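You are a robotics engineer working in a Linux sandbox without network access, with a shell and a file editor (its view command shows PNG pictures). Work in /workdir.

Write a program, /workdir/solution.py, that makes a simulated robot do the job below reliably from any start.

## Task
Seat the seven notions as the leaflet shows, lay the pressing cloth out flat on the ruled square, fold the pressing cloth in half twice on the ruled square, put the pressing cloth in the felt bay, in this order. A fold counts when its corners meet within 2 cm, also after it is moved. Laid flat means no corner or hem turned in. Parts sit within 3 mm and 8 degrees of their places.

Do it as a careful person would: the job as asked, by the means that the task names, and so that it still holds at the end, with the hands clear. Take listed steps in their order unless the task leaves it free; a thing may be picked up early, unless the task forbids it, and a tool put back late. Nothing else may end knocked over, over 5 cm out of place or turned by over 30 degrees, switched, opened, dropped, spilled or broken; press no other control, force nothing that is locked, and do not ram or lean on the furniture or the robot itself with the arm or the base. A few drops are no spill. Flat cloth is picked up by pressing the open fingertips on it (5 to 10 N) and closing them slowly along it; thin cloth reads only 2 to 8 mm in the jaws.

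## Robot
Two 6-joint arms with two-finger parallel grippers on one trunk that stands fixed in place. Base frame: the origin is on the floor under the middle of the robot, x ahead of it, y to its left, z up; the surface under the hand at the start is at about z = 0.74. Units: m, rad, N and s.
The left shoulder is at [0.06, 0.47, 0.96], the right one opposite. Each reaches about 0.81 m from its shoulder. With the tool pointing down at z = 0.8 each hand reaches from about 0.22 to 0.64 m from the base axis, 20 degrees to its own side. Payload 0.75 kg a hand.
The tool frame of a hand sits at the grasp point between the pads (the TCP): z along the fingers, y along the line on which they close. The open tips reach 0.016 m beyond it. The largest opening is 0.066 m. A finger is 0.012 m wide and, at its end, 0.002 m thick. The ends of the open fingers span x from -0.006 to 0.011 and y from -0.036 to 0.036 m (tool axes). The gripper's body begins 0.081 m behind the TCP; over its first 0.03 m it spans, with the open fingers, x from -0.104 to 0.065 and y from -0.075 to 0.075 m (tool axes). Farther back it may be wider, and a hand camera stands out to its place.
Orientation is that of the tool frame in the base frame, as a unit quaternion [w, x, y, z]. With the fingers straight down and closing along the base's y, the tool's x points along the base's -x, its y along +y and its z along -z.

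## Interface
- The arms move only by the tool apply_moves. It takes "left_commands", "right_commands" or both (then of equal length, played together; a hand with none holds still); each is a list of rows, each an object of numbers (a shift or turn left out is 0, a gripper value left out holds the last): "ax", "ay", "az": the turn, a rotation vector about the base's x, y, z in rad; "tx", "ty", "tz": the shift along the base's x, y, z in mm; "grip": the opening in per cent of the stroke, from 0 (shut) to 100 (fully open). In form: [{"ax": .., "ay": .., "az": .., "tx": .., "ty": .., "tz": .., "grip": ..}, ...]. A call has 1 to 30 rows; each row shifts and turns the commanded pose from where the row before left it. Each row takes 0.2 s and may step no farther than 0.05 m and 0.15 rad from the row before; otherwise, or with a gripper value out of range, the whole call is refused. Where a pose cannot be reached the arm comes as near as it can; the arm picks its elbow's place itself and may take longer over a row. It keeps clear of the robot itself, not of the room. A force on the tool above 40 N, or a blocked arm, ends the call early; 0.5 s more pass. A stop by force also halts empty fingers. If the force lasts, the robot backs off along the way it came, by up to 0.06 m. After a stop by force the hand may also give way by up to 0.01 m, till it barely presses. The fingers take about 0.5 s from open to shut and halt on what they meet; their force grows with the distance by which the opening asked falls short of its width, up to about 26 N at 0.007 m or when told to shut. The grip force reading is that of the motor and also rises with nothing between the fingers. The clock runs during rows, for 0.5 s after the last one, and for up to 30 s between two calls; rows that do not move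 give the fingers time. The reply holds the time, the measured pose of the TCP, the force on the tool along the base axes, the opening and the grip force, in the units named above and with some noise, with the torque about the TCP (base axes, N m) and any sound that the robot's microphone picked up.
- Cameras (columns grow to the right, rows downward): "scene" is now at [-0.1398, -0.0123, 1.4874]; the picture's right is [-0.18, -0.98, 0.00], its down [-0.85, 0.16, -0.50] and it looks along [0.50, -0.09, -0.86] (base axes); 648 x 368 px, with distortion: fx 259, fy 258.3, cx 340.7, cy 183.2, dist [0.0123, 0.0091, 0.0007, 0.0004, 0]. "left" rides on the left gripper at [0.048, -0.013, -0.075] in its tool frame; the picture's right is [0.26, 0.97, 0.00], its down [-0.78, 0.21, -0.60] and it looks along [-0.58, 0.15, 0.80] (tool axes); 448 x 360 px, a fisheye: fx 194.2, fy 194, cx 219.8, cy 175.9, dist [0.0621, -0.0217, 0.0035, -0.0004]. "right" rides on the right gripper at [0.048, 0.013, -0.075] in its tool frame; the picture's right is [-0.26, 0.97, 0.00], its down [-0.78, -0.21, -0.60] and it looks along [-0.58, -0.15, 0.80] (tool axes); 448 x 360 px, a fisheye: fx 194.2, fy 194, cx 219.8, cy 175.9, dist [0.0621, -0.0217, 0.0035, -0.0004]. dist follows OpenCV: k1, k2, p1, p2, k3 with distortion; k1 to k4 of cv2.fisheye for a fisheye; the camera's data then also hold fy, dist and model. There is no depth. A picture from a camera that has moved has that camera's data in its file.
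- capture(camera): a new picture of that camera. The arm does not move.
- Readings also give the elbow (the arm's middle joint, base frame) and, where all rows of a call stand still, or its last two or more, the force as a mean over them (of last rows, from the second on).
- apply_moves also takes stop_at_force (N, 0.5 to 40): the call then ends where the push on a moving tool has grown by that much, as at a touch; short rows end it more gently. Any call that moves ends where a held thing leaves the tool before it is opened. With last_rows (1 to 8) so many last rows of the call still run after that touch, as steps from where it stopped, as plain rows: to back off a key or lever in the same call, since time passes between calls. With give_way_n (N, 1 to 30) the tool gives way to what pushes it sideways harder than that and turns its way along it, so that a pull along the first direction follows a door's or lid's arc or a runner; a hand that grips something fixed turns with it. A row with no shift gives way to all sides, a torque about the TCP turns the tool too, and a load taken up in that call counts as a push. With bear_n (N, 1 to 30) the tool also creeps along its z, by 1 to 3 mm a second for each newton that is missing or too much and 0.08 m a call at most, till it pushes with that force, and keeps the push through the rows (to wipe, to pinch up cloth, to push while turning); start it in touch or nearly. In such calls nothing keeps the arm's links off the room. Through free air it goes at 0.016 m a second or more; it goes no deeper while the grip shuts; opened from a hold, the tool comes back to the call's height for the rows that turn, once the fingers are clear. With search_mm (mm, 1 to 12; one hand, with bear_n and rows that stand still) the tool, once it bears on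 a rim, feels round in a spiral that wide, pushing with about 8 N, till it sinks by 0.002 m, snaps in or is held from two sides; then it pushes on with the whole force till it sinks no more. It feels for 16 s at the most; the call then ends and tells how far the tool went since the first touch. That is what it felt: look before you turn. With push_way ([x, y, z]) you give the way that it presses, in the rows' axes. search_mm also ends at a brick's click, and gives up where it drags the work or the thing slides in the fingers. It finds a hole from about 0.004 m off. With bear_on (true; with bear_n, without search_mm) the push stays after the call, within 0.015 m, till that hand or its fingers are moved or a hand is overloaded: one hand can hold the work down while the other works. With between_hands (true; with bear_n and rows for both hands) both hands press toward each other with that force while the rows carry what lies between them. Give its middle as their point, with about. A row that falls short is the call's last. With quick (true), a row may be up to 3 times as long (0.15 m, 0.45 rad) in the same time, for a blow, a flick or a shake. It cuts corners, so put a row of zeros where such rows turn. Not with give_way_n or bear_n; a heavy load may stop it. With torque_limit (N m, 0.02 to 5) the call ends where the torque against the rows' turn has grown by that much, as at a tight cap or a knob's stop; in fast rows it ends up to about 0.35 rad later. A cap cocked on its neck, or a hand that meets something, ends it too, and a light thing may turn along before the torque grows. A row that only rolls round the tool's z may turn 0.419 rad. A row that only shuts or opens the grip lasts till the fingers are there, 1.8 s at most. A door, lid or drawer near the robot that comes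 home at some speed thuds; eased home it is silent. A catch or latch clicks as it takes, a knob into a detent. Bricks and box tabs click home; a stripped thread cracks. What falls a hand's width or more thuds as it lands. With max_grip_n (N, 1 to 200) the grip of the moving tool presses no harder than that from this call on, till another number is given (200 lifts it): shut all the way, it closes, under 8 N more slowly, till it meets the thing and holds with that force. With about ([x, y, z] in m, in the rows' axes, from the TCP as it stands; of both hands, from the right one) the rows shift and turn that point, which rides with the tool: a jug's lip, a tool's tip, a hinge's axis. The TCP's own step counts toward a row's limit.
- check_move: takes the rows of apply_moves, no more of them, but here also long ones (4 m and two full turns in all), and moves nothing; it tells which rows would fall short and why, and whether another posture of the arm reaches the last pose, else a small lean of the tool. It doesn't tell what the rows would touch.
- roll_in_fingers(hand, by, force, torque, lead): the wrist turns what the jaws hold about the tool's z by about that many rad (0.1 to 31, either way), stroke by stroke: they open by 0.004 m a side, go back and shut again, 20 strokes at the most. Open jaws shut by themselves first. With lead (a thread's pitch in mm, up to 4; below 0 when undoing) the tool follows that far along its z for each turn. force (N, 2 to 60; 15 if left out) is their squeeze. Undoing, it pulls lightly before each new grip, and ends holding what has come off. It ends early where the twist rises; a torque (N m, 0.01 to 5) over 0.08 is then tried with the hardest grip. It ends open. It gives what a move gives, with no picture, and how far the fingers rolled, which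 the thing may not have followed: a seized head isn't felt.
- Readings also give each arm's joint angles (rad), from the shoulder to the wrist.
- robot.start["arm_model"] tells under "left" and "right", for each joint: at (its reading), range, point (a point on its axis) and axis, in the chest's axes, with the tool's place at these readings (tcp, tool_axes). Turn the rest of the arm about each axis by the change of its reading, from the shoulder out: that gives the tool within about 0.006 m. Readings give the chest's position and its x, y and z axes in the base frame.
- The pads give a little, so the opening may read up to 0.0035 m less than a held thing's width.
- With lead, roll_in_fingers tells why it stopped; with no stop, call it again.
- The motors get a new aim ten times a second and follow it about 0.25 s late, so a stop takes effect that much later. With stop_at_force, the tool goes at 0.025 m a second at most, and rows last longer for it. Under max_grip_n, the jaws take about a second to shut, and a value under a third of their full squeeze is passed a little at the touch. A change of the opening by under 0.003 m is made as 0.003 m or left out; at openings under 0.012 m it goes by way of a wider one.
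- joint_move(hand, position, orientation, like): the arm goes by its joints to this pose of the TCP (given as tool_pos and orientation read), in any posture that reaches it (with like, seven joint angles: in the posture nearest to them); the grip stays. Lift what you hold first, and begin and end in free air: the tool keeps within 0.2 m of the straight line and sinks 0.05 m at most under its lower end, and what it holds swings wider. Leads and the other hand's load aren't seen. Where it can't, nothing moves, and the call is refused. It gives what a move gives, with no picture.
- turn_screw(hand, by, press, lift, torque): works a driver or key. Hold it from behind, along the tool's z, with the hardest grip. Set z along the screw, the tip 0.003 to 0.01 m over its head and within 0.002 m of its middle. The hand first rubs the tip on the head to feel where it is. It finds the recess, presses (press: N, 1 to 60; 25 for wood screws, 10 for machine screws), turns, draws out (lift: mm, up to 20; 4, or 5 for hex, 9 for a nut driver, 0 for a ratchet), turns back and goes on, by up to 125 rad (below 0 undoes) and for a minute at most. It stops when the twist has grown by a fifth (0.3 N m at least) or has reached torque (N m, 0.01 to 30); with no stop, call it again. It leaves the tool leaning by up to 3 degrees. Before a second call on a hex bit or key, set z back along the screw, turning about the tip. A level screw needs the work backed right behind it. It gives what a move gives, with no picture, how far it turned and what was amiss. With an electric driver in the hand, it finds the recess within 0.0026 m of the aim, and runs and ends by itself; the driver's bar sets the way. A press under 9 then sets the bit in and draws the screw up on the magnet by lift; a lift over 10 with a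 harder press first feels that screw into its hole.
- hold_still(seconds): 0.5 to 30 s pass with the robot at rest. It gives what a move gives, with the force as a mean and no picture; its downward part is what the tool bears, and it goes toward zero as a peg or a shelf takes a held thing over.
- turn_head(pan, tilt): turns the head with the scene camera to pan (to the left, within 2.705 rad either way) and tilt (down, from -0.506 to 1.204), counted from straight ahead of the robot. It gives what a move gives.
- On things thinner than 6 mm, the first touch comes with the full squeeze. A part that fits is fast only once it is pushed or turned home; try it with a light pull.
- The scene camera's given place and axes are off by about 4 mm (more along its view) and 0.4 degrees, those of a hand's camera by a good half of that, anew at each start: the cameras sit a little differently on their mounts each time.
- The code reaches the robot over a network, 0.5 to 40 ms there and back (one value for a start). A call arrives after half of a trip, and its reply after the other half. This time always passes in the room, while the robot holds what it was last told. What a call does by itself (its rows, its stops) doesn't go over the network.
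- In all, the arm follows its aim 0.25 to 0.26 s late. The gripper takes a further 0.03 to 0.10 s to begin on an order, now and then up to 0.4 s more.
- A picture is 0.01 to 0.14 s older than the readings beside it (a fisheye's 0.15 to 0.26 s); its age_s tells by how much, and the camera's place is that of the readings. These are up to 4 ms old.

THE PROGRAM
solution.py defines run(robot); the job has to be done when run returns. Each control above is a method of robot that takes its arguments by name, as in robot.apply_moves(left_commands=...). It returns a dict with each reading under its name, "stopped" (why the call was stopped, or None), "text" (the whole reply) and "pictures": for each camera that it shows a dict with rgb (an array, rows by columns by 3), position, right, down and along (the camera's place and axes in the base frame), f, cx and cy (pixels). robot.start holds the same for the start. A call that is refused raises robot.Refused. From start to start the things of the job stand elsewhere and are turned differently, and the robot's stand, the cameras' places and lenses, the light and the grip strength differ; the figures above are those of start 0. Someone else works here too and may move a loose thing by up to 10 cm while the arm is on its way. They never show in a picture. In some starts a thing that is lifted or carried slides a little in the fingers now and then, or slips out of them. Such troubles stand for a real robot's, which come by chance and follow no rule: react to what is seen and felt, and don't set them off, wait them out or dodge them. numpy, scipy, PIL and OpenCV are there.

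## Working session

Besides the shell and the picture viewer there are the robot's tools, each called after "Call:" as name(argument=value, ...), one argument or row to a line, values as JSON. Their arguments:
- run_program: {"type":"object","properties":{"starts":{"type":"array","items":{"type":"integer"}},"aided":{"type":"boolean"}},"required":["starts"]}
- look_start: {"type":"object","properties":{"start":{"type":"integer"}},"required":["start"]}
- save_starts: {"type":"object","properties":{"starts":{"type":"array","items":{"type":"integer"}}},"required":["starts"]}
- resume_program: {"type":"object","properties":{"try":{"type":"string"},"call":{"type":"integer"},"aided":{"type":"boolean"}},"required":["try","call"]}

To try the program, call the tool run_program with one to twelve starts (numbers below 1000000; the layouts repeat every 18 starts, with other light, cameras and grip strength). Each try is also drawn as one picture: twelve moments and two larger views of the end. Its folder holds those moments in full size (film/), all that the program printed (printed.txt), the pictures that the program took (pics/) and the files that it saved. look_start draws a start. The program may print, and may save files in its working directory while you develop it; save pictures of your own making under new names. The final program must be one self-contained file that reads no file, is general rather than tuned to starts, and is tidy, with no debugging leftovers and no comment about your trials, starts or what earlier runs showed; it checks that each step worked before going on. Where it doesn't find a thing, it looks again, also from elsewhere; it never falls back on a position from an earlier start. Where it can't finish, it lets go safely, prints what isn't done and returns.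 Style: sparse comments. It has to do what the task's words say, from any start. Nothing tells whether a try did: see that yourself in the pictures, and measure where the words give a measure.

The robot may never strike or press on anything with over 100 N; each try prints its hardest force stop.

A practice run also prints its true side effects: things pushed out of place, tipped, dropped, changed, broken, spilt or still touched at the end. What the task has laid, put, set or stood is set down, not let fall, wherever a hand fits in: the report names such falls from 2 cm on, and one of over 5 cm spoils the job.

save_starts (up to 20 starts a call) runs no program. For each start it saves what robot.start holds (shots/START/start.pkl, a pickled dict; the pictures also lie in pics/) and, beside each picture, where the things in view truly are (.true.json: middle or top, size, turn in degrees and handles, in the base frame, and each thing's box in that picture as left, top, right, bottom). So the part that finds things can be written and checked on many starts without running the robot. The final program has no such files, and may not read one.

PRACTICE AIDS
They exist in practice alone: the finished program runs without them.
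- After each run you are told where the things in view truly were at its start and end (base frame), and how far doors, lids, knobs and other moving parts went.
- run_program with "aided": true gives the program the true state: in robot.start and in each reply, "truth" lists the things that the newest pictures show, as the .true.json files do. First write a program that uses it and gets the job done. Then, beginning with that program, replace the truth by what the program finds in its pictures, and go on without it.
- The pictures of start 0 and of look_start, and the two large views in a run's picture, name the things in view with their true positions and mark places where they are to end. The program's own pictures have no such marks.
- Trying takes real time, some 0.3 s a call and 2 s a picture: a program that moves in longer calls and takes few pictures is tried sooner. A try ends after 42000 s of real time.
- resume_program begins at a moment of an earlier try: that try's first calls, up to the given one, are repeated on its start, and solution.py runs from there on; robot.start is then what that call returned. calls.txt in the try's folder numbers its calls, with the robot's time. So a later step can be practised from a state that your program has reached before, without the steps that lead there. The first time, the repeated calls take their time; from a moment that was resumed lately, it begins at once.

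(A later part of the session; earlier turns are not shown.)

```bash
cd /workdir && cat src/h_fold.py
```

```text
TWO_LAYERS = 0.001
FOUR_LAYERS = 0.003


def apart(poses, width=0.0):
    a, b = poses.values()
    return min(clearance(a, width, hand_solids(b)), clearance(b, width, hand_solids(a)))


def lengthwise(corners):
    return unit(corners[2].p + corners[3].p - corners[0].p - corners[1].p)


class Crease:
    """Pinches up both ends of the middle line, lets the halves hang together and lays them down trailing."""

    WIDTH = 0.042
    DROP = 0.138

    def __init__(self, rig, left, right):
        self.rig = rig
        self.along = unit(at_height(right - left, 0))
        self.ahead = np.cross(UP, self.along)
        self.ends = {rig.left: at_height(left, TABLE), rig.right: at_height(right, TABLE)}
        self.finish = (rig.mat([max(0.285 - rig.mat.p[0], -0.125), 0, 0]) - (left + right) / 2) @ self.ahead
        self.start = (rig.mat([0.155, 0, 0]) - (left + right) / 2) @ self.ahead
        for least in np.arange(0.1, 0.7, 0.03):
            self.poses = {arm: self.astride(arm, least) for arm in rig.arms}
            if apart(self.poses, OPENING) > 0.02:
                break

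    def astride(self, arm, least):
        inward = arm.side * self.along
        poses = [touching(self.ends[arm] + 0.016 * inward, bearing(inward), lean) for lean in np.arange(least, 0.72, 0.03)]
        return next((pose for pose in poses if arm.reaches(pose, REACH)), poses[-1])

    def at(self, x, z, back=0.0):
        poses = {}
        for arm, pose in self.poses.items():
            tip = pose([0, 0, TIP]) + self.ahead * x + UP * z - arm.side * self.along * 0.002
            yaw, lean = yaw_and_lean(pose.R)
            for more in np.arange(0, 0.5, 0.02):
                R = tool_axes(yaw, lean + (more * heading(arm.outward(tip)) + back * self.ahead)[:2])
                poses[arm] = Pose(tip - R @ [0, 0, TIP], R)
                if arm.reaches(poses[arm]):
                    break
        return poses

    def carry(self, *stations):
        poses = [self.at(*station) for station in stations]
        return self.rig.move({arm: [station[arm] for station in poses] for arm in self.poses}, 0.012)

    def take(self):
        gather(self.rig, self.poses, self.WIDTH, 8.0)
        return self.carry((0, 0.03)) and all(map(holds_cloth, self.poses))

    def lay(self):
        rig, drop = self.rig, self.DROP
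        if not self.carry((0, drop + 0.02), (self.start, drop + 0.025, 0.38)):
            return False
        rig.pause(1.0)
        path = [(0.0, drop + 0.007), (0.4, drop - 0.011), (0.55, drop - 0.027), (0.71, 0.6 * drop), (0.86, 0.33 * drop),
                (0.96, 0.018), (1.0, 0.012)]
        done = self.carry(*[(self.start + (self.finish - self.start) * t, z, np.interp(t, [0.5, 1], [0.38, 0.2])) for t, z in path])
        rig.let_go(rig.arms, 0.03, 5)
        rig.move({arm: [arm.pose.shifted(UP * z - self.ahead * 0.012) for z in (0.04, 0.1)] for arm in rig.arms}, 0.015)
        return done


def first_fold(rig, whole):
    corners = whole.sheet()
    crease = Crease(rig, (corners[0].p + corners[3].p) / 2, (corners[1].p + corners[2].p) / 2)
    hover(rig, crease.poses)
    ends = []
    for arm, guess in crease.ends.items():
        close, inward = close_map(rig, arm), arm.side * crease.along
        cloth = close if close.view.sure and close.hem_near(guess, inward) is not None else whole
        hem = cloth.hem_near(guess, inward)
        if hem is None:
            return False
        ends.append(cloth.band_edge(hem, inward, whole.blue_side(crease.ahead)))
    crease = Crease(rig, *ends)
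    return crease.take() and crease.lay()


def turn_strip(rig, cloth):
    """Turns the once folded cloth a quarter turn under two fingertips, so that its fold lies on the left."""
    corners = cloth.sheet()
    goal = rig.mat([max(0.412 - rig.mat.p[0], -0.015), 0.04 + rig.cloth_y, 0])
    centre = at_height(np.mean([corner.p for corner in corners], 0), TABLE)
    angle = wrap(bearing(rig.mat.R[:, 0]) - bearing(corners[0].p + corners[3].p - corners[1].p - corners[2].p))
    paths = {}
    for arm, corner, middle in zip(rig.arms, corners, (0.6, 0.2)):
        spot = at_height(corner.p + np.array([0.04, 0.035]) @ corner.hems[::-arm.side], TABLE)
        paths[arm] = [fingertip(arm, centre + (goal - centre) * min(1, 1.6 * t)
                                + turn(UP * angle * t) @ (spot - centre) * (1 + 0.02 * min(1, 4 * t)),
                                arm.outward(spot) + angle * (t - middle)) for t in np.linspace(0, 1, 28)]
    return draw_along(rig, paths)


def pinch_edge(rig, spots, bite, shut, lean, load, thickness):
    """Closes on hems from outside while the finger on the cloth stays put, which keeps the layers together.

    spots gives each hand its point on the hem, the direction into the cloth and its yaw. The hand tilts by the
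    thickness of the layers, so that the outer finger skims the mat, and less if that finger sticks.
    """
    def at(arm, width):
        p, inward, yaw = spots[arm]
        p = at_height(p, TABLE + thickness / 2) + inward * (bite + 0.004 * (1 - width / OPENING) - width / 2)
        tilt = turn(np.cross(inward, UP) * thickness / max(width, 0.02))
        return Pose(p - tilt @ p, tilt) * touching(p, yaw, lean)

    poses = {arm: at(arm, OPENING) for arm in spots}
    hover(rig, poses)
    for arm in spots:
        look_on_mat(rig, arm)
    if not press(rig, poses, dict.fromkeys(spots, OPENING), load):
        return False
    for _ in range(4):
        width = max(arm.width for arm in spots)
        widths = np.linspace(width, shut, int(abs(width - shut) / 0.004) + 2)[1:]
        if rig.play({arm: [at(arm, width) for width in widths] for arm in spots}, dict.fromkeys(spots, widths), load, stop_at_force=20):
            return True
        thickness -= 0.001
    return False


def look_down(rig, p, ahead, height=0.001):
    """The cloth round p as the right camera shows it from above."""
    rig.make_way(rig.right)
    spot = at_height(p, TABLE + 0.06) - ahead * np.clip(p[0] - 0.46, 0, 0.06)
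    hover(rig, {rig.right: fingertip(rig.right, spot, bearing(ahead))})
    return close_map(rig, rig.right, height)


def loose_corner(rig, p, inward, height=0.001):
    """Where the corners on the strip's right side lie, seen from close by; inward runs along the strip."""
    ahead = inward * np.sign(inward @ rig.mat.R[:, 0])
    cloth, left = look_down(rig, p, ahead, height), np.cross(UP, ahead)
    for way, along in ((left, 0.025 * inward), (inward, 0.016 * left)):
        hem = cloth.hem_near(p + along, way, 0.011)
        p = p if hem is None else hem - along
    return at_height(p, TABLE)


class Page:
    """Takes the near end of the strip from both sides, with a finger under it, and turns it onto the far end."""

    LEANS = {"left": 1.0, "right": 1.08}
    SHUT_LEAN = 0.82
    FROM_END = 0.021
    ENTRY = [(0.003, 0.003), (0.009, 0.003), (0.009, 0.008), (0.018, 0.0035)]
    ARCH = 0.024

    def __init__(self, rig, ahead):
        self.rig, self.ahead = rig, ahead
        self.inward = {arm: arm.side * np.cross(ahead, UP) for arm in rig.arms}

    def leaning(self, arm, tip, lean, width=0.0, page=0.0, swing=0.0):
        """The pose with the lower fingertip at tip, rolled over by the angle page and swung ahead."""
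        R = turn(UP * arm.side * swing) @ tool_axes(bearing(self.ahead) + arm.side * page, lean * self.inward[arm][:2])
        return Pose(tip + R[:, 1] * np.sign(R[2, 1]) * width / 2 - R @ [0, 0, TIP], R)

    def raise_end(self, near):
        """Arches the end, which then stays clear of the mat, and tells where its corners have got to."""
        rig = self.rig
        spots = {arm: (near[arm] + 0.014 * way, self.ahead, bearing(way)) for arm, way in self.inward.items()}
        done = pinch_edge(rig, spots, 0.057, self.ARCH, 0.55, 7.0, TWO_LAYERS)
        arched = {arm: near[arm] + self.ahead * ((tip_of(arm) - near[arm]) @ self.ahead - 0.034) + 0.004 * way
                  for arm, way in self.inward.items()}
        rig.move({arm: arm.pose.shifted(UP * 0.004) for arm in rig.arms}, 0.004)
        rig.let_go(rig.arms, self.ARCH + 0.02, 2)
        lift(rig, *rig.arms)
        return arched if done else None

    def take(self, near):
        rig = self.rig

        def at(depth, z, width=OPENING):
            return {arm: self.leaning(arm, near[arm] + self.FROM_END * self.ahead + depth * way + UP * z,
                                      np.interp(width, [0.01, OPENING], [self.SHUT_LEAN, self.LEANS[arm.name]]), width)
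                    for arm, way in self.inward.items()}

        hover(rig, at(-0.02, 0))
        for arm in rig.arms:
            look_on_mat(rig, arm)
        rig.move(at(-0.016, 0.009), 0.02)
        rig.settle(at(-0.01, 0.0035), 0.001)
        for depth, z in self.ENTRY:
            rig.move(at(depth, z), 0.003)
        rig.settle(at(depth, z), 0.003)
        widths = np.linspace(OPENING, 0, 15)[1:]
        poses = [at(depth, z + (OPENING - width) * 0.1, width) for width in widths]
        rig.play({arm: [pose[arm] for pose in poses] for arm in rig.arms}, dict.fromkeys(rig.arms, widths))
        rig.grip(dict.fromkeys(rig.arms, 0.0))
        return all(map(holds_cloth, rig.arms))

    def landing(self, before, near, far):
        """Draws the strip taut, which tells where it is held, and gives the points at which the fingertips must land."""
        rig, ahead = self.rig, self.ahead
        pulled, ends = {}, {}
        for arm, way in self.inward.items():
            tip = at_height(tip_of(arm), TABLE + 0.009)
            pulled[arm] = self.leaning(arm, tip - ahead * min((tip - near[arm]) @ ahead - 0.008, tip[0] - 0.27), self.SHUT_LEAN)
        rig.move(pulled, 0.004)
        rig.pause()
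        after = ClothMap(rig.scene(), rig.mat, free=rig.free)
        for arm, way in self.inward.items():
            tip, shift = at_height(tip_of(arm), TABLE), after.shift_since(before, far[arm] + 0.03 * (way - ahead))
            hem = after.hem_near(tip + 0.06 * ahead - 0.015 * way, way)
            depth = 0.015 if hem is None else np.clip((tip - hem) @ way - 0.004, 0.01, 0.02)
            ends[arm] = far[arm] + shift + depth * way - ahead * ((tip - near[arm] - shift) @ ahead - 0.005)
        return ends

    def arc(self, arm, end, swing, roll):
        start, pages = at_height(tip_of(arm), TABLE) + 0.002 * self.inward[arm], np.linspace(0, np.pi, 50)[1:]
        return [self.leaning(arm, start + (end - start) * t + UP * (0.012 * (1 - t) + 0.088 * np.sin(page)),
                             self.SHUT_LEAN + 0.13 * t + 0.3 * np.sin(page), 0, roll * page / np.pi, swing * t ** 2)
                for page, t in zip(pages, (1 - np.cos(pages)) / 2)]

    def turn_onto(self, ends):
        rig, paths, releases = self.rig, {}, {}
        widths = np.linspace(0, 0.016, 4)[1:]
        excess = length(ends[rig.left] - ends[rig.right]) - length(tip_of(rig.left) - tip_of(rig.right)) + 0.004
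        for arm, share, height in zip(rig.arms, (0.85, 0.15), (0.018, 0.013)):
            end = ends[arm] + share * max(excess, 0) * self.inward[arm] + UP * height
            swing = next((swing for swing in np.arange(0, 0.8, 0.05)
                          if arm.reaches(self.leaning(arm, end, 0.95, 0, np.pi, swing), REACH)), 0.8)
            q = arm.q
            for pose in self.arc(arm, end, swing, np.pi)[::4]:
                q = arm.solve(pose, q)
            roll = np.pi - max(0, abs(q[-1]) + 0.12 - arm.limits[-1, 1])
            paths[arm] = self.arc(arm, end, swing, roll)
            releases[arm] = [self.leaning(arm, end, 0.95, width, roll, swing) for width in widths]
        done = rig.play(paths) and all(map(holds_cloth, rig.arms))
        rig.settle({arm: path[-1] for arm, path in paths.items()}, 0.002, 2)
        rig.play(releases, dict.fromkeys(rig.arms, widths))
        rig.let_go(rig.arms, widths[-1], 1)
        rig.move({arm: [path[-1].shifted(shift) for shift in (0.03 * back + UP * 0.003, 0.04 * back + UP * 0.08)]
                  for arm, path in releases.items() for back in [-unit(at_height(arm.pose.R[:, 2], 0))]}, 0.008)
        rig.play({arm: [arm.true(arm.q * [1, 1, 1, 1, 1, 1 - t]) for t in np.linspace(0, 0.8, 18)] for arm in rig.arms})
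        return done


def second_fold(rig, cloth):
    corners = cloth.sheet()
    ahead = lengthwise(corners)
    page = Page(rig, ahead)
    far = {rig.left: at_height(corners[3].p, TABLE), rig.right: loose_corner(rig, corners[2].p, -ahead)}
    near = {rig.left: at_height(corners[0].p, TABLE), rig.right: loose_corner(rig, corners[1].p, ahead)}
    arched = page.raise_end(near)
    return arched is not None and page.take(arched) and page.turn_onto(page.landing(cloth, near, far))


def draw_taut(rig, cloth):
    """Holds the folded cloth down at its closed corner and strokes the layers toward the loose one."""
    def at(arm, p):
        R = tool_axes(0.0, [0.15, -0.55 * arm.side])
        return Pose(at_height(p, TABLE + 0.004) - R @ [0, 0, TIP], R)

    closed, loose = (corner.p for corner in cloth.sheet()[::2])
    way, done = unit(loose - closed), True
    starts = {rig.left: at(rig.left, closed + 0.03 * way), rig.right: at(rig.right, loose - 0.06 * way)}
    hover(rig, starts, 0.0)
    for arm, load in zip(rig.arms, (7.0, 2.0)):
        done = done and press(rig, {arm: starts[arm]}, {arm: 0.0}, load)
    if done:
        rig.play({rig.right: [at(rig.right, loose - d * way) for d in np.arange(0.056, 0.018, -0.004)]}, loads=2.0)
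    lift(rig, *rig.arms)


def take_folded(rig, cloth):
    """Pinches up all four layers of the loose side, near their corners."""
    arm, corners = rig.right, cloth.sheet()
    ahead = unit(corners[2].p - corners[1].p)
    inward = np.cross(UP, ahead)
    hem = look_down(rig, corners[1].p + 0.09 * ahead, ahead).hem_near(corners[1].p + 0.095 * ahead, inward)
    if hem is None:
        return False
    pinch_edge(rig, {arm: (hem, inward, bearing(ahead))}, 0.061, 0.0, 0.25, 8.0, FOUR_LAYERS)
    rig.grip({arm: 0.0})
    route = [arm.pose.shifted(UP * 0.03), arm.pose.shifted(UP * 0.19 + 0.02 * inward - 0.03 * ahead)]
    return 0.004 < arm.width < 0.012 and rig.move({arm: route}, 0.012) and arm.width > 0.004


def lay_in_bay(rig):
    def at(y, z):
        R = tool_axes(bearing(rig.tray.R[:, 0]), [0.1, 0])
        return Pose(rig.tray(BAY + [0.03, y, z]) - R @ [0, 0, TIP], R)

    arm = rig.right
    rig.move({arm: [at(0.1, 0.2), at(0.1, 0.15)]}, 0.018)
    rig.pause(1.0)
    rig.move({arm: [at(0.1 - 0.128 * t, z) for t, z in ((0.3, 0.118), (0.5, 0.098), (0.7, 0.065), (0.88, 0.03), (1, 0.008))]}, 0.01)
    rig.let_go([arm], 0.045, 5)
    lift(rig, arm, by=0.08)
```

```bash
cd /workdir && cat src/d_cloth_sight.py src/b_robot.py
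```

```text
CLOTH = 0.3
CHECK = CLOTH / 8
BAND = 0.0165
UNMATCHED = 1.1


def tints(rgb):
    """How green and how blue each pixel is, whatever its brightness."""
    r, g, b = np.moveaxis(rgb, -1, 0)
    level = (r + g + b) / 3 + 10
    return (g - (r + b) / 2) / level, (b - r) / level


def soft_step(x, width):
    return 0.5 + 0.5 * np.tanh(x / width)


def stripes(u, width):
    """1 on the gingham's blue bands; u runs from a hem that begins with a white one."""
    return soft_step(BAND / 2 - np.abs(wrap(u + BAND / 2, CHECK)), width)


def find_checks(view, mat):
    """Where the cloth's blue checks lie, on the ruled square or off it."""
    plan = Plan(mat.p[0] + np.array([-0.25, 0.3]), mat.p[1] + np.array([-0.56, 0.7]), 0.003, TABLE + 0.008)
    rgb = plan.draw(view, blur(view.rgb, 0.6))
    blue, level = tints(rgb)[1].astype(np.float32), rgb.mean(-1)
    blue = np.where(level > 0.4 * np.median(level), np.maximum(blue, 0), 0).astype(np.float32)
    checks = (cv2.morphologyEx(blue, cv2.MORPH_TOPHAT, disc(6)) > 0.17) & (blue > 0.22)
    checks &= cv2.dilate(level, disc(5)) > 1.1 * np.median(level)
    count, parts = cv2.connectedComponents(cv2.dilate(checks.astype(np.uint8), disc(6)))
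    spots = cv2.connectedComponents(checks.astype(np.uint8))[1]
    votes = [0] + [len(np.unique(spots[checks & (parts == i)])) for i in range(1, count)]
    return plan.points[checks & (parts == np.argmax(votes))] if max(votes) >= 6 else None


def pink_tray_edge(view, mat):
    """How far left of the middle of the ruled square the notions tray begins."""
    plan = Plan(mat.p[0] + np.array([-0.17, 0.02]), mat.p[1] + np.array([0.12, 0.27]), 0.002, TABLE + 0.01)
    green, blue = tints(plan.draw(view, blur(view.rgb, 0.8)))
    pink = cv2.morphologyEx((green / 2 + 0.75 * blue < -0.06).astype(np.uint8), cv2.MORPH_OPEN, disc(4)) > 0
    return min(mat.local(plan.points[pink])[:, 1], default=0.27) - 0.003


class Corner:
    """Where two hems meet; blue tells for each whether it begins with a blue band."""

    def __init__(self, p, hems, blue=(0, 0), misfit=0.0):
        self.p, self.hems, self.blue, self.misfit = p, hems, blue, misfit
        self.inward = unit(unit(hems).sum(0))
        self.tip = p

    @property
    def short(self):
        return (self.tip - self.p) @ self.inward

    def next_to(self, other):
        return max(self.misfit, other.misfit) < UNMATCHED and (sum(self.blue) + sum(other.blue)) % 2 == 1


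class ClothMap:
    """The cloth on the ruled square, seen from above; free is the span of y that the trays leave uncovered."""

    def __init__(self, view, mat, cell=0.0015, height=0.001, free=(-1, 1)):
        self.view, self.mat = view, mat
        self.plan = plan = Plan(mat.p[0] + np.array([-0.24, 0.24]), mat.p[1] + np.array([-0.25, 0.25]), cell, TABLE + height)
        rgb = plan.draw(view, blur(view.rgb, 0.5))
        green, blue = tints(rgb)
        level = rgb.mean(-1)
        local = mat.local(plan.points)
        self.on_mat = (np.abs(local[..., :2]) < MAT / 2 - 0.003).all(-1) & (free[0] < local[..., 1]) & (local[..., 1] < free[1])
        bare = self.on_mat & (green > 0.11) & (level > 50)
        bright, tint = (np.median(level[bare]), np.median(green[bare])) if bare.sum() > 100 else (150, 0.16)
        self.seen = cv2.erode((level > np.where(blue > 0.35, 0.22, 0.42) * bright).astype(np.uint8), disc(2)) > 0
        unruled = cv2.morphologyEx(np.where(self.seen, green, 0).astype(np.float32), cv2.MORPH_CLOSE, disc(2))
        self.cover = np.clip((0.75 - unruled / tint) / 0.55, 0, 1)
        self.blue = np.clip(blue * self.cover, -0.1, 1).astype(np.float32)
        checks = (self.blue > 0.25) & self.seen & (self.cover > 0.5)
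        beyond = cv2.dilate(checks.astype(np.uint8), disc(int(0.02 / cell))) > 0
        mask = np.where(self.on_mat, self.cover > 0.5, beyond) & self.seen
        count, parts = cv2.connectedComponents(cv2.morphologyEx(mask.astype(np.uint8), cv2.MORPH_OPEN, disc(2)))
        votes = np.bincount(parts[checks & self.on_mat], minlength=count) * (np.arange(count) > 0)
        self.mask = ndimage.binary_fill_holes((votes > 0.15 * votes.max())[parts])
        self.area = self.mask.sum() * cell ** 2
        self.layers = np.dstack([self.cover, self.blue, self.seen, self.seen & self.on_mat]).astype(np.float32)
        rim = self.mask & ~ndimage.binary_erosion(self.mask)
        self.rim = plan.points[rim & ndimage.binary_erosion(self.seen & self.on_mat, iterations=2)]
        self.enclosed = len(self.rim) / max(rim.sum(), 1)

    def sheet(self):
        """The four corners of spread or folded cloth: near left, near right, far right, far left."""
        if self.area < 0.012:
            return None
        box = cv2.boxPoints(cv2.minAreaRect((1e3 * self.plan.points[self.mask][:, :2]).astype(np.float32))) / 1e3
        box = np.c_[box, np.full(4, self.plan.z)]
        box = box[np.argsort([(bearing(self.mat.R.T @ (p - box.mean(0))) - np.pi / 2) % (2 * np.pi) for p in box])]
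        guesses = [Corner(p, unit([box[(i + 1) % 4] - p, box[i - 1] - p]), misfit=np.inf) for i, p in enumerate(box)]
        return [self.square_corner(guess) or guess for guess in guesses]

    def dent(self, corners):
        """How far the outline strays inside the straight sides between these corners."""
        sides = np.float32([1e3 * corner.p[:2] for corner in corners])
        return max(cv2.pointPolygonTest(sides, tuple(1e3 * p[:2]), True) for p in self.rim) / 1e3

    def square_corner(self, guess, start=0.035):
        """Where the hems near a guessed corner would meet, and the tip that the cloth has there."""
        p, hems = guess.p, unit(guess.hems)
        for band in (0.04, 0.02, 0.012):
            along = np.linalg.solve(hems[:, :2].T, (self.rim - p)[:, :2].T)
            lines = []
            for u, v in (along, along[::-1]):
                near = (u > start) & (u < start + 0.08) & (np.abs(v) < band) & (v < u - 0.01)
                if near.sum() < 8 or np.ptp(u[near]) < 0.02:
                    return None
                slope = np.cov(u[near], v[near])[0, 1] / (np.var(u[near]) + 0.007 ** 2)
                lines.append((slope, v[near].mean() - slope * u[near].mean()))
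            (a, b), (c, d) = lines
            p = p + np.linalg.solve([[1, -c], [-a, 1]], [d, b]) @ hems
            hems = unit(np.array([[1, a], [c, 1]]) @ hems)
        corner = Corner(p, hems)
        corner.tip = self.tip(corner, 0.07)
        return None if corner.tip is None else corner

    def tip(self, corner, within):
        """The outline's outermost point near a corner."""
        near = self.rim[length(self.rim - corner.p) < within]
        depth = near @ corner.inward
        return near[depth < depth.min() + 0.002].mean(0) if len(near) > 5 else None

    def hem_near(self, p, inward, within=0.02):
        """The point of the outline that lies inward or outward of p."""
        u, v = ((self.rim - p) @ np.c_[np.cross(UP, inward), inward]).T
        near = (np.abs(u) < within) & (np.abs(v) < 0.03)
        return at_height(p + inward * np.median(v[near]), TABLE) if near.sum() > 10 else None

    def shift_since(self, earlier, p):
        """How far the cloth that lay round p on the earlier map has moved."""
        centre = self.plan.index(p)
        patch, field = (np.dstack([cv2.getRectSubPix(np.float32(layer * cloth.mask), (size, size), tuple(map(float, centre)))
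                                   for layer in (cloth.cover, cloth.blue)]) for cloth, size in ((earlier, 55), (self, 99)))
        best = cv2.minMaxLoc(cv2.matchTemplate(field, patch, cv2.TM_SQDIFF))[2]
        return self.plan.point(centre + best - 22) - self.plan.point(centre)

    def blue_side(self, way):
        """This direction or its opposite, whichever leads to the hem that begins with a blue band."""
        border = self.mask & ~ndimage.binary_erosion(self.mask, disc(int(0.012 / self.plan.cell)))
        u = (self.plan.points[border] - self.plan.points[self.mask].mean(0)) @ way
        return way * np.sign(self.blue[border][u > 0.11].mean() - self.blue[border][u < -0.11].mean())

    def band_edge(self, p, inward, blue_side):
        """The nearest point along the hem at which a blue band ends toward the blue side, as one does in its middle."""
        along = np.cross(UP, inward) * np.sign(np.cross(UP, inward) @ blue_side)
        u, v = lattice(np.arange(-CHECK, CHECK, 0.001), np.arange(0.002, 0.002 + CHECK, 0.002)).T
        _, blue, seen, _ = sample(self.layers, self.plan.index(p + np.outer(u, along) + np.outer(v, inward))).T
        waves = np.array([np.ones_like(u)] + [f(2 * np.pi * t / CHECK) for t in (u, v) for f in (np.cos, np.sin)])
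        _, a, b, _, _ = np.linalg.lstsq((waves * seen).T, blue * seen, rcond=None)[0]
        return p + along * wrap(np.arctan2(b, a) * CHECK / (2 * np.pi) + BAND / 2, CHECK) * (np.hypot(a, b) > 0.04)

    def corners(self, near=None, within=np.inf):
        """The outline's points, those first that look most like the cloth's own corners."""
        found = []
        reach = int(0.02 / self.plan.cell)
        for outline in cv2.findContours(self.mask.astype(np.uint8), cv2.RETR_EXTERNAL, cv2.CHAIN_APPROX_NONE)[0]:
            points = self.plan.point(outline[:, 0])
            a, b = unit(np.roll(points, reach, 0) - points), unit(np.roll(points, -reach, 0) - points)
            sharp = ndimage.gaussian_filter1d((a * b).sum(1), 2, mode="wrap")
            inside = sample(self.mask.astype(np.float32), self.plan.index(points + 0.008 * unit(a + b))) > 0.5
            for i in np.flatnonzero((sharp == ndimage.maximum_filter1d(sharp, reach, mode="wrap")) & (sharp > -0.55) & inside):
                if near is None or length(points[i] - near) < within:
                    found.append(self.match(points[i], unit(a[i] + b[i])))
        return sorted(found, key=lambda c: c.misfit + (0 if near is None else length(c.p - near)))

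    def match(self, p, inward):
        """Fits the gingham's corner patterns to the outline's point p and keeps the best."""
        u, v = np.meshgrid(*[np.arange(-0.009, 0.056, 0.003)] * 2)
        weight = np.exp(-(np.maximum(u, 0) ** 2 + np.maximum(v, 0) ** 2) / (2 * 0.035 ** 2))
        soft = np.clip(1.0 * length(p - self.view.pose.p) / self.view.focal[0], 0.002, 0.004)
        wedge = soft_step(u, soft) * soft_step(v, soft)
        inner = weight * soft_step(u - 0.002, 0.001) * soft_step(v - 0.002, 0.001)
        angles = bearing(inward) + np.array([np.pi / 4, -np.pi / 4])

        def frame(x):
            return p - 0.002 * inward + np.r_[x[:2] * 0.005, 0], heading(angles + 0.15 * x[2:4]) * (1 + 0.07 * x[4:, None])

        def misses(x, pattern):
            origin, hems = frame(x)
            cover, blue, seen, known = np.moveaxis(sample(self.layers, self.plan.index(
                origin + u[..., None] * hems[0] + v[..., None] * hems[1])), -1, 0)
            w = inner * seen + 1e-6
            blue, pattern = (z - np.average(z, weights=w) for z in (blue, pattern))
            blue, pattern = (z / np.sqrt((w * z * z).sum() + 1e-4) for z in (blue, pattern))
            outline = np.where(known > 0.5, cover - wedge, 0.25) * np.sqrt(weight / weight.sum()) * 5
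            return np.r_[outline.ravel(), (1.3 * np.sqrt(w) * (blue - pattern)).ravel(), 0.1 * x]

        best = Corner(*frame(np.zeros(6)), misfit=UNMATCHED)
        for blue in itertools.product((0, 1), repeat=2):
            a, b = (stripes(z - BAND * k, soft) for z, k in zip((u, v), blue))
            x, cost = descend(lambda x: misses(x, a * b + 0.2 * (a + b)), np.zeros(6))
            if cost < best.misfit:
                best = Corner(*frame(x), blue, cost)
        return best
JOINTS = [0, 1, 3, 4, 5, 6]
PLAY = np.array([5.0, 10.0, 9.0, 1.0, 2.0, 2.0]) * 1e-3
STIFFNESS = np.array([60.0, 220.0, 250.0, 25.0, 25.0, 10.0])
# Joint zeros, sag of shoulder and elbow, tool offset, base offset and base yaw.
ARM_SPREAD = np.r_[np.radians([1.5, 1, 1, 4, 3, 3]), 0.01, 0.02, [0.001] * 3, [0.006] * 3, 0.006, 0.006, 0.002, 0.006]
DRAG = 0.45
PAD = np.array([0.003, 0.0, 0.0])
TIP = 0.016
OPENING = 0.066
REACH = 0.575
FINGER_OUTLINE = np.array([[-0.0115, 0.0356, -0.0141], [-0.0009, 0.0326, 0.0153],
                           [0.0089, 0.0329, 0.016], [0.0119, 0.0438, -0.0027]])
BODY = np.array([[[-0.04, -0.075, -0.12], [0.04, 0.075, -0.081]], [[-0.04, -0.04, -0.23], [0.062, 0.04, -0.065]],
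                 [[-0.107, -0.035, -0.18], [0, 0.035, -0.095]]])
PLATFORM = Solid(flat_pose(0, 0, 0), [-0.5, -0.8, -0.2], [0.172, 0.8, 0.095])


def finger_points(width, side):
    back, across, outer = lattice(np.r_[0:0.04:0.004, 0.04:0.1:0.01], [0, 0.5, 1], [0, 0.5, 1]).T
    return np.c_[(0.006 + 0.15 * back) * across - (0.004 + 0.36 * back) * (1 - across),
                 side * (width / 2 + outer * np.minimum(0.002 + 0.48 * back, 0.042)), TIP - back]


def hand_points(width):
    """Points on the fingers and on the gripper's body, in the frame of the pads."""
    body = [lattice(*(np.linspace(a, b, n) for a, b, n in zip(*box, (7, 7, 3)))) for box in BODY]
    return np.concatenate([finger_points(width, side) for side in (1, -1)] + body)


def hand_solids(pose):
    return [Solid(pose, *box) for box in BODY]


def clearance(pose, width, solids):
    points = pose(hand_points(width))
    return min(solid.gap(points) for solid in solids)


def tool_axes(yaw, lean=(0.0, 0.0)):
    """Fingers down with the camera looking toward yaw, then leaning so that they point along lean."""
    return turn([lean[1], -lean[0], 0.0]) @ turn(UP * yaw) @ DOWN


def yaw_and_lean(R):
    angle = np.arccos(np.clip(-R[2, 2], -1, 1))
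    lean = unit(R[:2, 2]) * angle
    return bearing(-(turn([-lean[1], lean[0], 0.0]) @ R)[:, 0]), lean


class Arm:
    """An arm whose true pose is learnt from its camera; poses are those of the middle of its pads."""

    def __init__(self, name, start):
        model, chest = start["arm_model"][name], np.array(start["chest position"])
        self.name, self.side = name, 1 if name == "left" else -1
        self.zero = np.array(model["at"])[JOINTS]
        self.limits = np.array(model["range"])[JOINTS]
        self.pivots = np.array(model["point"])[JOINTS] + chest
        self.axes = unit(np.array(model["axis"])[JOINTS])
        u, _, v = np.linalg.svd(np.array(model["tool_axes"]).T)
        self.rest = Pose(np.array(model["tcp"]) + chest, u @ v)
        self.shoulder = self.pivots[1]
        self.errors, self.doubt = np.zeros(len(ARM_SPREAD)), np.diag(ARM_SPREAD ** 2)
        self.mount_error = np.zeros(3)
        self.slack, self.strain = np.zeros(6), np.zeros(6)
        self.read(start)

    def read(self, reply):
        w, x, y, z = reply[self.name + "_orientation"]
        self.reading = Pose(reply[self.name + "_tool_pos"], Rotation.from_quat([x, y, z, w]).as_matrix())
        angles = np.array(reply[self.name + "_joint angles"])[JOINTS]
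        self.q = self.solve(self.reading, angles, lambda q: self.nominal(q)[0])
        self.pose = self.true(self.q)
        self.width = reply[self.name + "_grip_width"]
        self.force = np.array(reply[self.name + "_force"])

    def nominal(self, q):
        R, t, axes, pivots = np.eye(3), np.zeros(3), [], []
        for axis, pivot, angle in zip(self.axes, self.pivots, q - self.zero):
            axes.append(R @ axis)
            pivots.append(R @ pivot + t)
            R = R @ turn(axis * angle)
            t = pivots[-1] - R @ pivot
        pose = Pose(t, R) * self.rest
        return pose, np.vstack([np.cross(axes, pose.p - np.array(pivots)).T, np.array(axes).T])

    def true(self, q, errors=None):
        e = self.errors if errors is None else errors
        bent = q + e[:6]
        bent[1:3] += e[6:8] * self.nominal(q)[1][2, 1:3]
        return Pose(e[14:17], turn(UP * e[17])) * self.nominal(bent)[0] * Pose(e[8:11] + PAD, turn(e[11:14]))

    def solve(self, goal, q, forward=None):
        forward = forward or self.true
        for _ in range(12):
            miss = forward(q).twist_to(goal)
            if length(miss) < 2e-5:
                break
            J = self.nominal(q)[1]
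            q = q + np.clip(np.linalg.solve(J.T @ J + 1e-5 * np.eye(6), J.T @ miss), -0.4, 0.4)
        return q

    def learn(self, twist, info):
        slope = np.stack([self.pose.twist_to(self.true(self.q, self.errors + 1e-5 * e)) / 1e-5
                          for e in np.eye(len(self.errors))], 1)
        info = info @ np.linalg.inv(np.eye(6) + np.diag([0.0005 ** 2] * 3 + [0.002 ** 2] * 3) @ info)
        self.doubt = np.linalg.inv(np.linalg.inv(self.doubt) + slope.T @ info @ slope)
        self.errors = self.errors + self.doubt @ slope.T @ info @ twist
        self.doubt += np.diag((ARM_SPREAD / 50) ** 2)
        self.pose = self.true(self.q)

    def outward(self, p):
        return bearing(np.asarray(p)[:2] - self.shoulder[:2])

    def lean_to_reach(self, p, limit=REACH):
        """The least outward lean with which the pads get to p."""
        way = heading(self.outward(p))
        for angle in np.radians(np.arange(0, 90, 1.0)):
            if length(p - 0.2 * (way * np.sin(angle) - UP * np.cos(angle)) - self.shoulder) < limit:
                break
        return way[:2] * angle

    def over(self, p, yaw=None):
        p = np.array(p, float)
        return Pose(p, tool_axes(self.outward(p) if yaw is None else yaw, self.lean_to_reach(p)))

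    def reaches(self, pose, limit=REACH + 0.008):
        return length(pose([0, 0, -0.2]) - self.shoulder) < limit

    def between(self, a, b, part):
        (yaw_a, lean_a), (yaw_b, lean_b) = yaw_and_lean(a.R), yaw_and_lean(b.R)
        yaw_a, yaw_b = (self.outward(p) + wrap(yaw - self.outward(p)) for p, yaw in ((a.p, yaw_a), (b.p, yaw_b)))
        return Pose(a.p + (b.p - a.p) * part, tool_axes(yaw_a + (yaw_b - yaw_a) * part, lean_a + (lean_b - lean_a) * part))

    def rows(self, poses, loads):
        """Rows through these poses that press down with these loads and allow for friction in the joints and below."""
        rows, q, slack = [], self.q, self.slack
        last = self.nominal(q + slack + self.strain)[0]
        for pose, before, load in zip(poses, poses[:1] + poses, loads):
            ahead = self.solve(pose, q)
            slack = np.clip(slack + np.clip(8 * (ahead - q), -1.2 * PLAY, 1.2 * PLAY), -PLAY, PLAY)
            J = self.nominal(ahead)[1][:3]
            way = (pose.p - before.p) * [1, 1, 0]
            self.strain = load * (DRAG * way / max(length(way), 0.002) - UP) @ J / STIFFNESS
            q, command = ahead, self.nominal(ahead + slack + self.strain)[0]
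            step = last.twist_to(command)
            step /= max(1, length(step[:3]) / 0.049, length(step[3:]) / 0.148)
            last = last.nudged(step)
            rows.append(dict(zip(("tx", "ty", "tz", "ax", "ay", "az"), map(float, step * [1e3, 1e3, 1e3, 1, 1, 1]))))
        return rows, q + slack


class Rig:
    def __init__(self, robot):
        self.robot = robot
        self.left, self.right = self.arms = [Arm(name, robot.start) for name in ("left", "right")]
        self.scene_fix = Pose(np.zeros(3), np.eye(3))
        self.gains = {camera: np.ones(3) for camera in ("scene", "left", "right")}
        self.mat = self.tray = None
        self.fixtures = []
        self.cloth_y, self.free = 0.0, (-1, 1)

    def take(self, reply):
        for arm in self.arms:
            arm.read(reply)
            if reply["stopped"]:
                arm.slack, arm.strain = np.zeros(6), np.zeros(6)
        self.reply = reply
        return not reply["stopped"] and "out of reach" not in reply["text"]

    def play(self, paths, grips=None, loads=0.0, **options):
        """Runs one pose a row for each arm; False if the call stopped or fell short.

        Cloth that shifts between moving fingers stops a call as if it had been lost, so the rows then go on.
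        """
        first, count = 0, len(next(iter(paths.values())))
        while first < count:
            commands, aims = {}, {}
            for arm, poses in paths.items():
                rows, aims[arm] = arm.rows(poses[first:first + 30], np.broadcast_to(loads, count)[first:])
                if grips and arm in grips:
                    for row, width in zip(rows, np.broadcast_to(grips[arm], count)[first:]):
                        row["grip"] = float(np.clip(100 * width / OPENING, 0, 100))
                commands[arm.name + "_commands"] = rows
            done = self.take(self.robot.apply_moves(**commands, **options))
            for arm, aim in aims.items():
                arm.slack, arm.strain = np.clip(aim - arm.q, -PLAY, PLAY) * done, arm.strain * done
            shifted = grips and re.search(r"row (\d+).*held thing left", self.reply["stopped"] or "")
            if not (done or shifted):
                if "other arm" in self.reply["text"]:
                    self.part()
                return False
            first += 30 if done else int(shifted[1])
        return True

    def part(self):
        """Frees hands that are in each other's way."""
        x, y, _ = 8 * unit(at_height(self.left.pose([0, 0, -0.12]) - self.right.pose([0, 0, -0.12]), 0))
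        self.take(self.robot.apply_moves(**{arm.name + "_commands": [{"tx": float(arm.side * x), "ty": float(arm.side * y), "tz": 2.0}] * 3
                                            for arm in self.arms}))

    def move(self, routes, step=0.03, grips=None, **options):
        """Takes the arms together along lists of waypoints, easing in and out."""
        routes = {arm: [arm.pose] + (route if isinstance(route, list) else [route]) for arm, route in routes.items()}
        legs = []
        for i in range(len(next(iter(routes.values()))) - 1):
            size = 1e-4
            for arm, route in routes.items():
                swing = 4 * length(route[i].twist_to(arm.between(route[i], route[i + 1], 0.25))[3:])
                size = max(size, length(route[i + 1].p - route[i].p) / step, swing / min(0.11, 8 * step))
            legs.append(size)
        marks = np.r_[0, np.cumsum(legs)]
        speeds = np.ones(int(np.ceil(marks[-1])))
        if marks[-1] * step > 0.012 and step > 0.006:
            speeds = np.r_[0.4, speeds, 0.5, 0.2, 0.05]
        places = np.interp(np.cumsum(speeds) / speeds.sum() * marks[-1], marks, np.arange(len(marks)))
        paths = {arm: [arm.between(route[i], route[i + 1], t - i) for t in places for i in [min(int(t), len(legs) - 1)]]
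                 for arm, route in routes.items()}
        return self.play(paths, grips, **options)

    def settle(self, goals, within=0.0015, tries=4):
        for _ in range(tries):
            misses = {arm: arm.pose.twist_to(goal) for arm, goal in goals.items()}
            off = {arm: goals[arm] for arm, miss in misses.items() if length(miss[:3]) > within or length(miss[3:]) > 0.015}
            if not off:
                return True
            if not self.move(off, step=0.01):
                return False
        return False

    def go(self, arm, route, step=0.03, width=None, within=0.004):
        route = route if isinstance(route, list) else [route]
        done = self.move({arm: route}, step, None if width is None else {arm: width})
        if done:
            self.settle({arm: route[-1]}, within)
        return done

    def grip(self, widths, rows=1, **options):
        """Takes the fingers to these openings, evenly over the rows."""
        commands = {arm.name + "_commands": [{"grip": float(np.clip(100 * w / OPENING, 0, 100))}
                                             for w in np.linspace(arm.width, width, rows + 1)[1:]]
                    for arm, width in widths.items()}
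        return self.take(self.robot.apply_moves(**commands, **options))

    def let_go(self, arms, width, rows=3):
        for _ in range(3):
            self.grip({arm: width for arm in arms}, rows)
            if all(arm.width > width - 0.004 for arm in arms):
                return

    def pause(self, seconds=0.5):
        self.take(self.robot.hold_still(seconds=seconds))

    def look(self, arm):
        self.pause()
        view = View(self.robot.capture(camera=arm.name)["pictures"][arm.name], self.gains[arm.name])
        view.mount = (arm.reading.inverse() * view.pose).shifted(-PAD - arm.mount_error)
        view.opening = arm.width
        return view.placed(arm.pose * view.mount)

    def scene(self):
        view = View(self.robot.capture(camera="scene")["pictures"]["scene"], self.gains["scene"])
        return view.placed(self.scene_fix * view.pose)

    def park(self, *arms):
        routes = {}
        for arm in arms:
            rest = arm.over([0.33, arm.side * 0.5, 1.02], 0.0)
            if length(rest.p - arm.pose.p) > 0.03:
                routes[arm] = [arm.pose.shifted(UP * np.clip(0.9 - arm.pose.p[2], 0, 0.2)), rest]
        if routes:
            self.move(routes, step=0.035)

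    def make_way(self, arm):
        self.park(*(other for other in self.arms if other is not arm))


def tip_of(arm):
    return arm.pose([0, 0, TIP])


def fingers_offset(view):
    """How far the open fingers lie from where the camera's given mount puts them."""
    curves = []
    for side in (1, -1):
        corners = FINGER_OUTLINE * [1, side, 1] - PAD
        for a, b, count in zip(corners, corners[1:], (14, 6, 14)):
            ends = [a + (b - a) * 0.15, b - (b - a) * 0.15]
            curves.append(segment(*ends[::-side], count))
    points, along = joined(curves)
    view, grey = view.placed(view.mount), view.rgb.mean(-1) / 255
    fit = Fit(lambda x: (view.project(points + x), view.project(points + x + 1e-4 * along)),
              lambda uv: rise(sample(grey, uv)), [0.003] * 3, [12, 8, 4, 2], least=0.08)
    return fit.x if fit.good.mean() > 0.7 else None
```

```bash
cd /workdir && ./p.sh e70.py 140 'Q=dict(first=4,brief=1)'
```

```text
(no output)
```

Call:
resume_program(
  try="140_start1",
  call=608,
  aided=true,
)

```text
start 1: the program ran to its end; ended at 1086 s after 82 calls; force stops 0; side effects: none; picture: runs/145_start1/film.png
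truly, at the start (base frame, m): blue cotton reel middle [0.292, 0.122, 0.764], turned 109.0 degrees; red cotton reel middle [0.392, 0.318, 0.764], turned -97.0 degrees; black cotton reel middle [0.354, 0.274, 0.764], turned 96.0 degrees; tailors thimble middle [0.338, 0.137, 0.755], turned -102.0 degrees; round tape measure middle [0.301, 0.314, 0.755], turned -97.0 degrees; little pincushion middle [0.29, 0.23, 0.763], turned -97.0 degrees; chalk pen middle [0.244, 0.203, 0.776], turned -31.0 degrees; pressing cloth middle [0.52, 0.291, 0.756], its own corners [[0.473, 0.396, 0.741], [0.46, 0.25, 0.74], [0.578, 0.237, 0.741], [0.589, 0.386, 0.741]], 30% lying open; ruled square top [0.4, -0.13, 0.74], turned -90.0 degrees; felt bay top [0.475, -0.465, 0.748], turned -90.0 degrees; pink notions tray middle [0.33, 0.23, 0.746], turned -97.0 degrees; leaflet middle [0.694, -0.098, 0.873], turned -96.0 degrees; patched orange t-shirt middle [0.756, 0.271, 0.778], its own corners (two of the hem, then the upper outer ends) [[0.786, 0.248, 0.745], [0.728, 0.259, 0.745], [0.661, 0.238, 0.745], [0.806, 0.314, 0.745]], the middle of its top edge [0.721, 0.275, 0.804], 17% lying open; mending basket middle [0.745, 0.265, 0.767], turned -90.0 degrees
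truly, at the end (base frame, m): blue cotton reel middle [0.32, -0.377, 0.768], turned 31.0 degrees; red cotton reel middle [0.32, -0.437, 0.768], turned 97.0 degrees; black cotton reel middle [0.32, -0.496, 0.768], turned 45.0 degrees; tailors thimble middle [0.32, -0.557, 0.759], turned 141.0 degrees; round tape measure middle [0.261, -0.387, 0.759], turned -89.0 degrees; little pincushion middle [0.261, -0.472, 0.767], turned 156.0 degrees; chalk pen middle [0.262, -0.551, 0.78], turned -120.0 degrees; pressing cloth middle [0.48, -0.093, 0.746], its own corners [[0.546, -0.163, 0.741], [0.547, -0.155, 0.741], [0.563, -0.155, 0.744], [0.569, -0.153, 0.744]], 25% lying open; ruled square top [0.4, -0.13, 0.74], turned -90.0 degrees; felt bay top [0.473, -0.466, 0.748], turned -90.0 degrees; wooden fitting tray middle [0.408, -0.466, 0.758], turned -90.0 degrees; pink notions tray middle [0.33, 0.229, 0.746], turned -97.0 degrees; folded blue t-shirt middle [0.705, -0.52, 0.771], turned -89.0 degrees
dt 0.0 | 3 turn [4, 6] | 30 f2 NO [7, 10] | 82 f2 NO [25]
```

Call:
resume_program(
  try="140_start7",
  call=628,
  aided=true,
)

```text
start 7: the program ran to its end; ended at 1236 s after 139 calls; force stops 0; side effects: none; picture: runs/146_start7/film.png
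truly, at the start (base frame, m): blue cotton reel middle [0.395, 0.175, 0.764], turned -127.0 degrees; red cotton reel middle [0.454, 0.154, 0.76], turned 123.0 degrees; black cotton reel middle [0.283, 0.157, 0.764], turned -37.0 degrees; tailors thimble middle [0.269, 0.211, 0.755], turned -139.0 degrees; round tape measure middle [0.269, 0.373, 0.755], turned -46.0 degrees; little pincushion middle [0.379, 0.358, 0.763], turned 43.0 degrees; chalk pen middle [0.339, 0.217, 0.776], turned 13.0 degrees; pressing cloth middle [0.519, 0.341, 0.756], its own corners [[0.473, 0.446, 0.741], [0.46, 0.3, 0.74], [0.577, 0.287, 0.741], [0.589, 0.436, 0.741]], 30% lying open; ruled square top [0.4, -0.08, 0.74], turned -90.0 degrees; felt bay top [0.475, -0.415, 0.748], turned -90.0 degrees; pink notions tray middle [0.325, 0.265, 0.746], turned -90.0 degrees; patched orange t-shirt middle [0.756, 0.321, 0.778], its own corners (two of the hem, then the upper outer ends) [[0.786, 0.298, 0.745], [0.728, 0.309, 0.745], [0.661, 0.289, 0.745], [0.806, 0.364, 0.745]], the middle of its top edge [0.721, 0.325, 0.804], 17% lying open; leaflet middle [0.746, -0.087, 0.873], turned -104.0 degrees; mending basket middle [0.745, 0.315, 0.767], turned -90.0 degrees; wooden fitting tray middle [0.41, -0.415, 0.758], turned -90.0 degrees
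truly, at the end (base frame, m): blue cotton reel middle [0.319, -0.325, 0.768], turned 174.0 degrees; red cotton reel middle [0.32, -0.384, 0.768], turned 3.0 degrees; black cotton reel middle [0.32, -0.445, 0.768], turned -144.0 degrees; tailors thimble middle [0.32, -0.506, 0.759], turned 100.0 degrees; round tape measure middle [0.26, -0.336, 0.759], turned -90.0 degrees; little pincushion middle [0.261, -0.42, 0.767], turned -49.0 degrees; chalk pen middle [0.261, -0.5, 0.78], turned -73.0 degrees; pressing cloth middle [0.476, -0.065, 0.749], its own corners [[0.553, -0.055, 0.742], [0.537, -0.068, 0.75], [0.564, -0.074, 0.741], [0.563, -0.061, 0.748]], 18% lying open; ruled square top [0.4, -0.08, 0.74], turned -90.0 degrees; felt bay top [0.473, -0.414, 0.748], turned -90.0 degrees; wooden fitting tray middle [0.408, -0.415, 0.758], turned -90.0 degrees; pink notions tray middle [0.325, 0.265, 0.746], turned -90.0 degrees; folded blue t-shirt middle [0.705, -0.469, 0.771], turned -89.0 degrees
dt 0.0 | 3 turn [1, 9] | 55 f2 [21] | 77 f2 [18] | 121 f2 NO [23] | 139 f2 NO [29] | 139 stowed NO [29]
```

Call:
resume_program(
  try="140_start11",
  call=611,
  aided=true,
)

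```text
start 11: the program ran to its end; ended at 1050 s after 54 calls; force stops 0; side effects: none; picture: runs/147_start11/film.png
truly, at the start (base frame, m): blue cotton reel middle [0.467, 0.17, 0.764], turned -87.0 degrees; red cotton reel middle [0.444, 0.344, 0.764], turned 172.0 degrees; black cotton reel middle [0.424, 0.225, 0.764], turned -81.0 degrees; tailors thimble middle [0.491, 0.253, 0.755], turned -68.0 degrees; round tape measure middle [0.346, 0.37, 0.755], turned 33.0 degrees; little pincushion middle [0.398, 0.175, 0.763], turned 92.0 degrees; chalk pen middle [0.521, 0.198, 0.772], turned 148.0 degrees; pressing cloth middle [0.62, 0.341, 0.756], its own corners [[0.573, 0.446, 0.741], [0.56, 0.3, 0.74], [0.678, 0.287, 0.741], [0.689, 0.436, 0.741]], 30% lying open; ruled square top [0.5, -0.08, 0.74], turned -90.0 degrees; felt bay top [0.575, -0.415, 0.748], turned -90.0 degrees; pink notions tray middle [0.412, 0.264, 0.746], turned -87.0 degrees
truly, at the end (base frame, m): blue cotton reel middle [0.418, -0.325, 0.768], turned -159.0 degrees; red cotton reel middle [0.417, -0.385, 0.768], turned 36.0 degrees; black cotton reel middle [0.418, -0.445, 0.768], turned -145.0 degrees; tailors thimble middle [0.417, -0.506, 0.759], turned 178.0 degrees; round tape measure middle [0.359, -0.335, 0.759], turned -92.0 degrees; little pincushion middle [0.358, -0.42, 0.767], turned 28.0 degrees; chalk pen middle [0.358, -0.5, 0.78], turned 57.0 degrees; pressing cloth middle [0.535, -0.038, 0.745], its own corners [[0.609, -0.113, 0.748], [0.607, -0.107, 0.741], [0.549, -0.104, 0.744], [0.622, -0.089, 0.753]], 26% lying open; ruled square top [0.5, -0.08, 0.74], turned -90.0 degrees; felt bay top [0.571, -0.415, 0.748], turned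 -90.0 degrees; wooden fitting tray middle [0.506, -0.415, 0.758], turned -90.0 degrees; pink notions tray middle [0.412, 0.264, 0.746], turned -87.0 degrees
dt 0.0 | 3 turn [3, 9] | 54 f2 NO [75]
```

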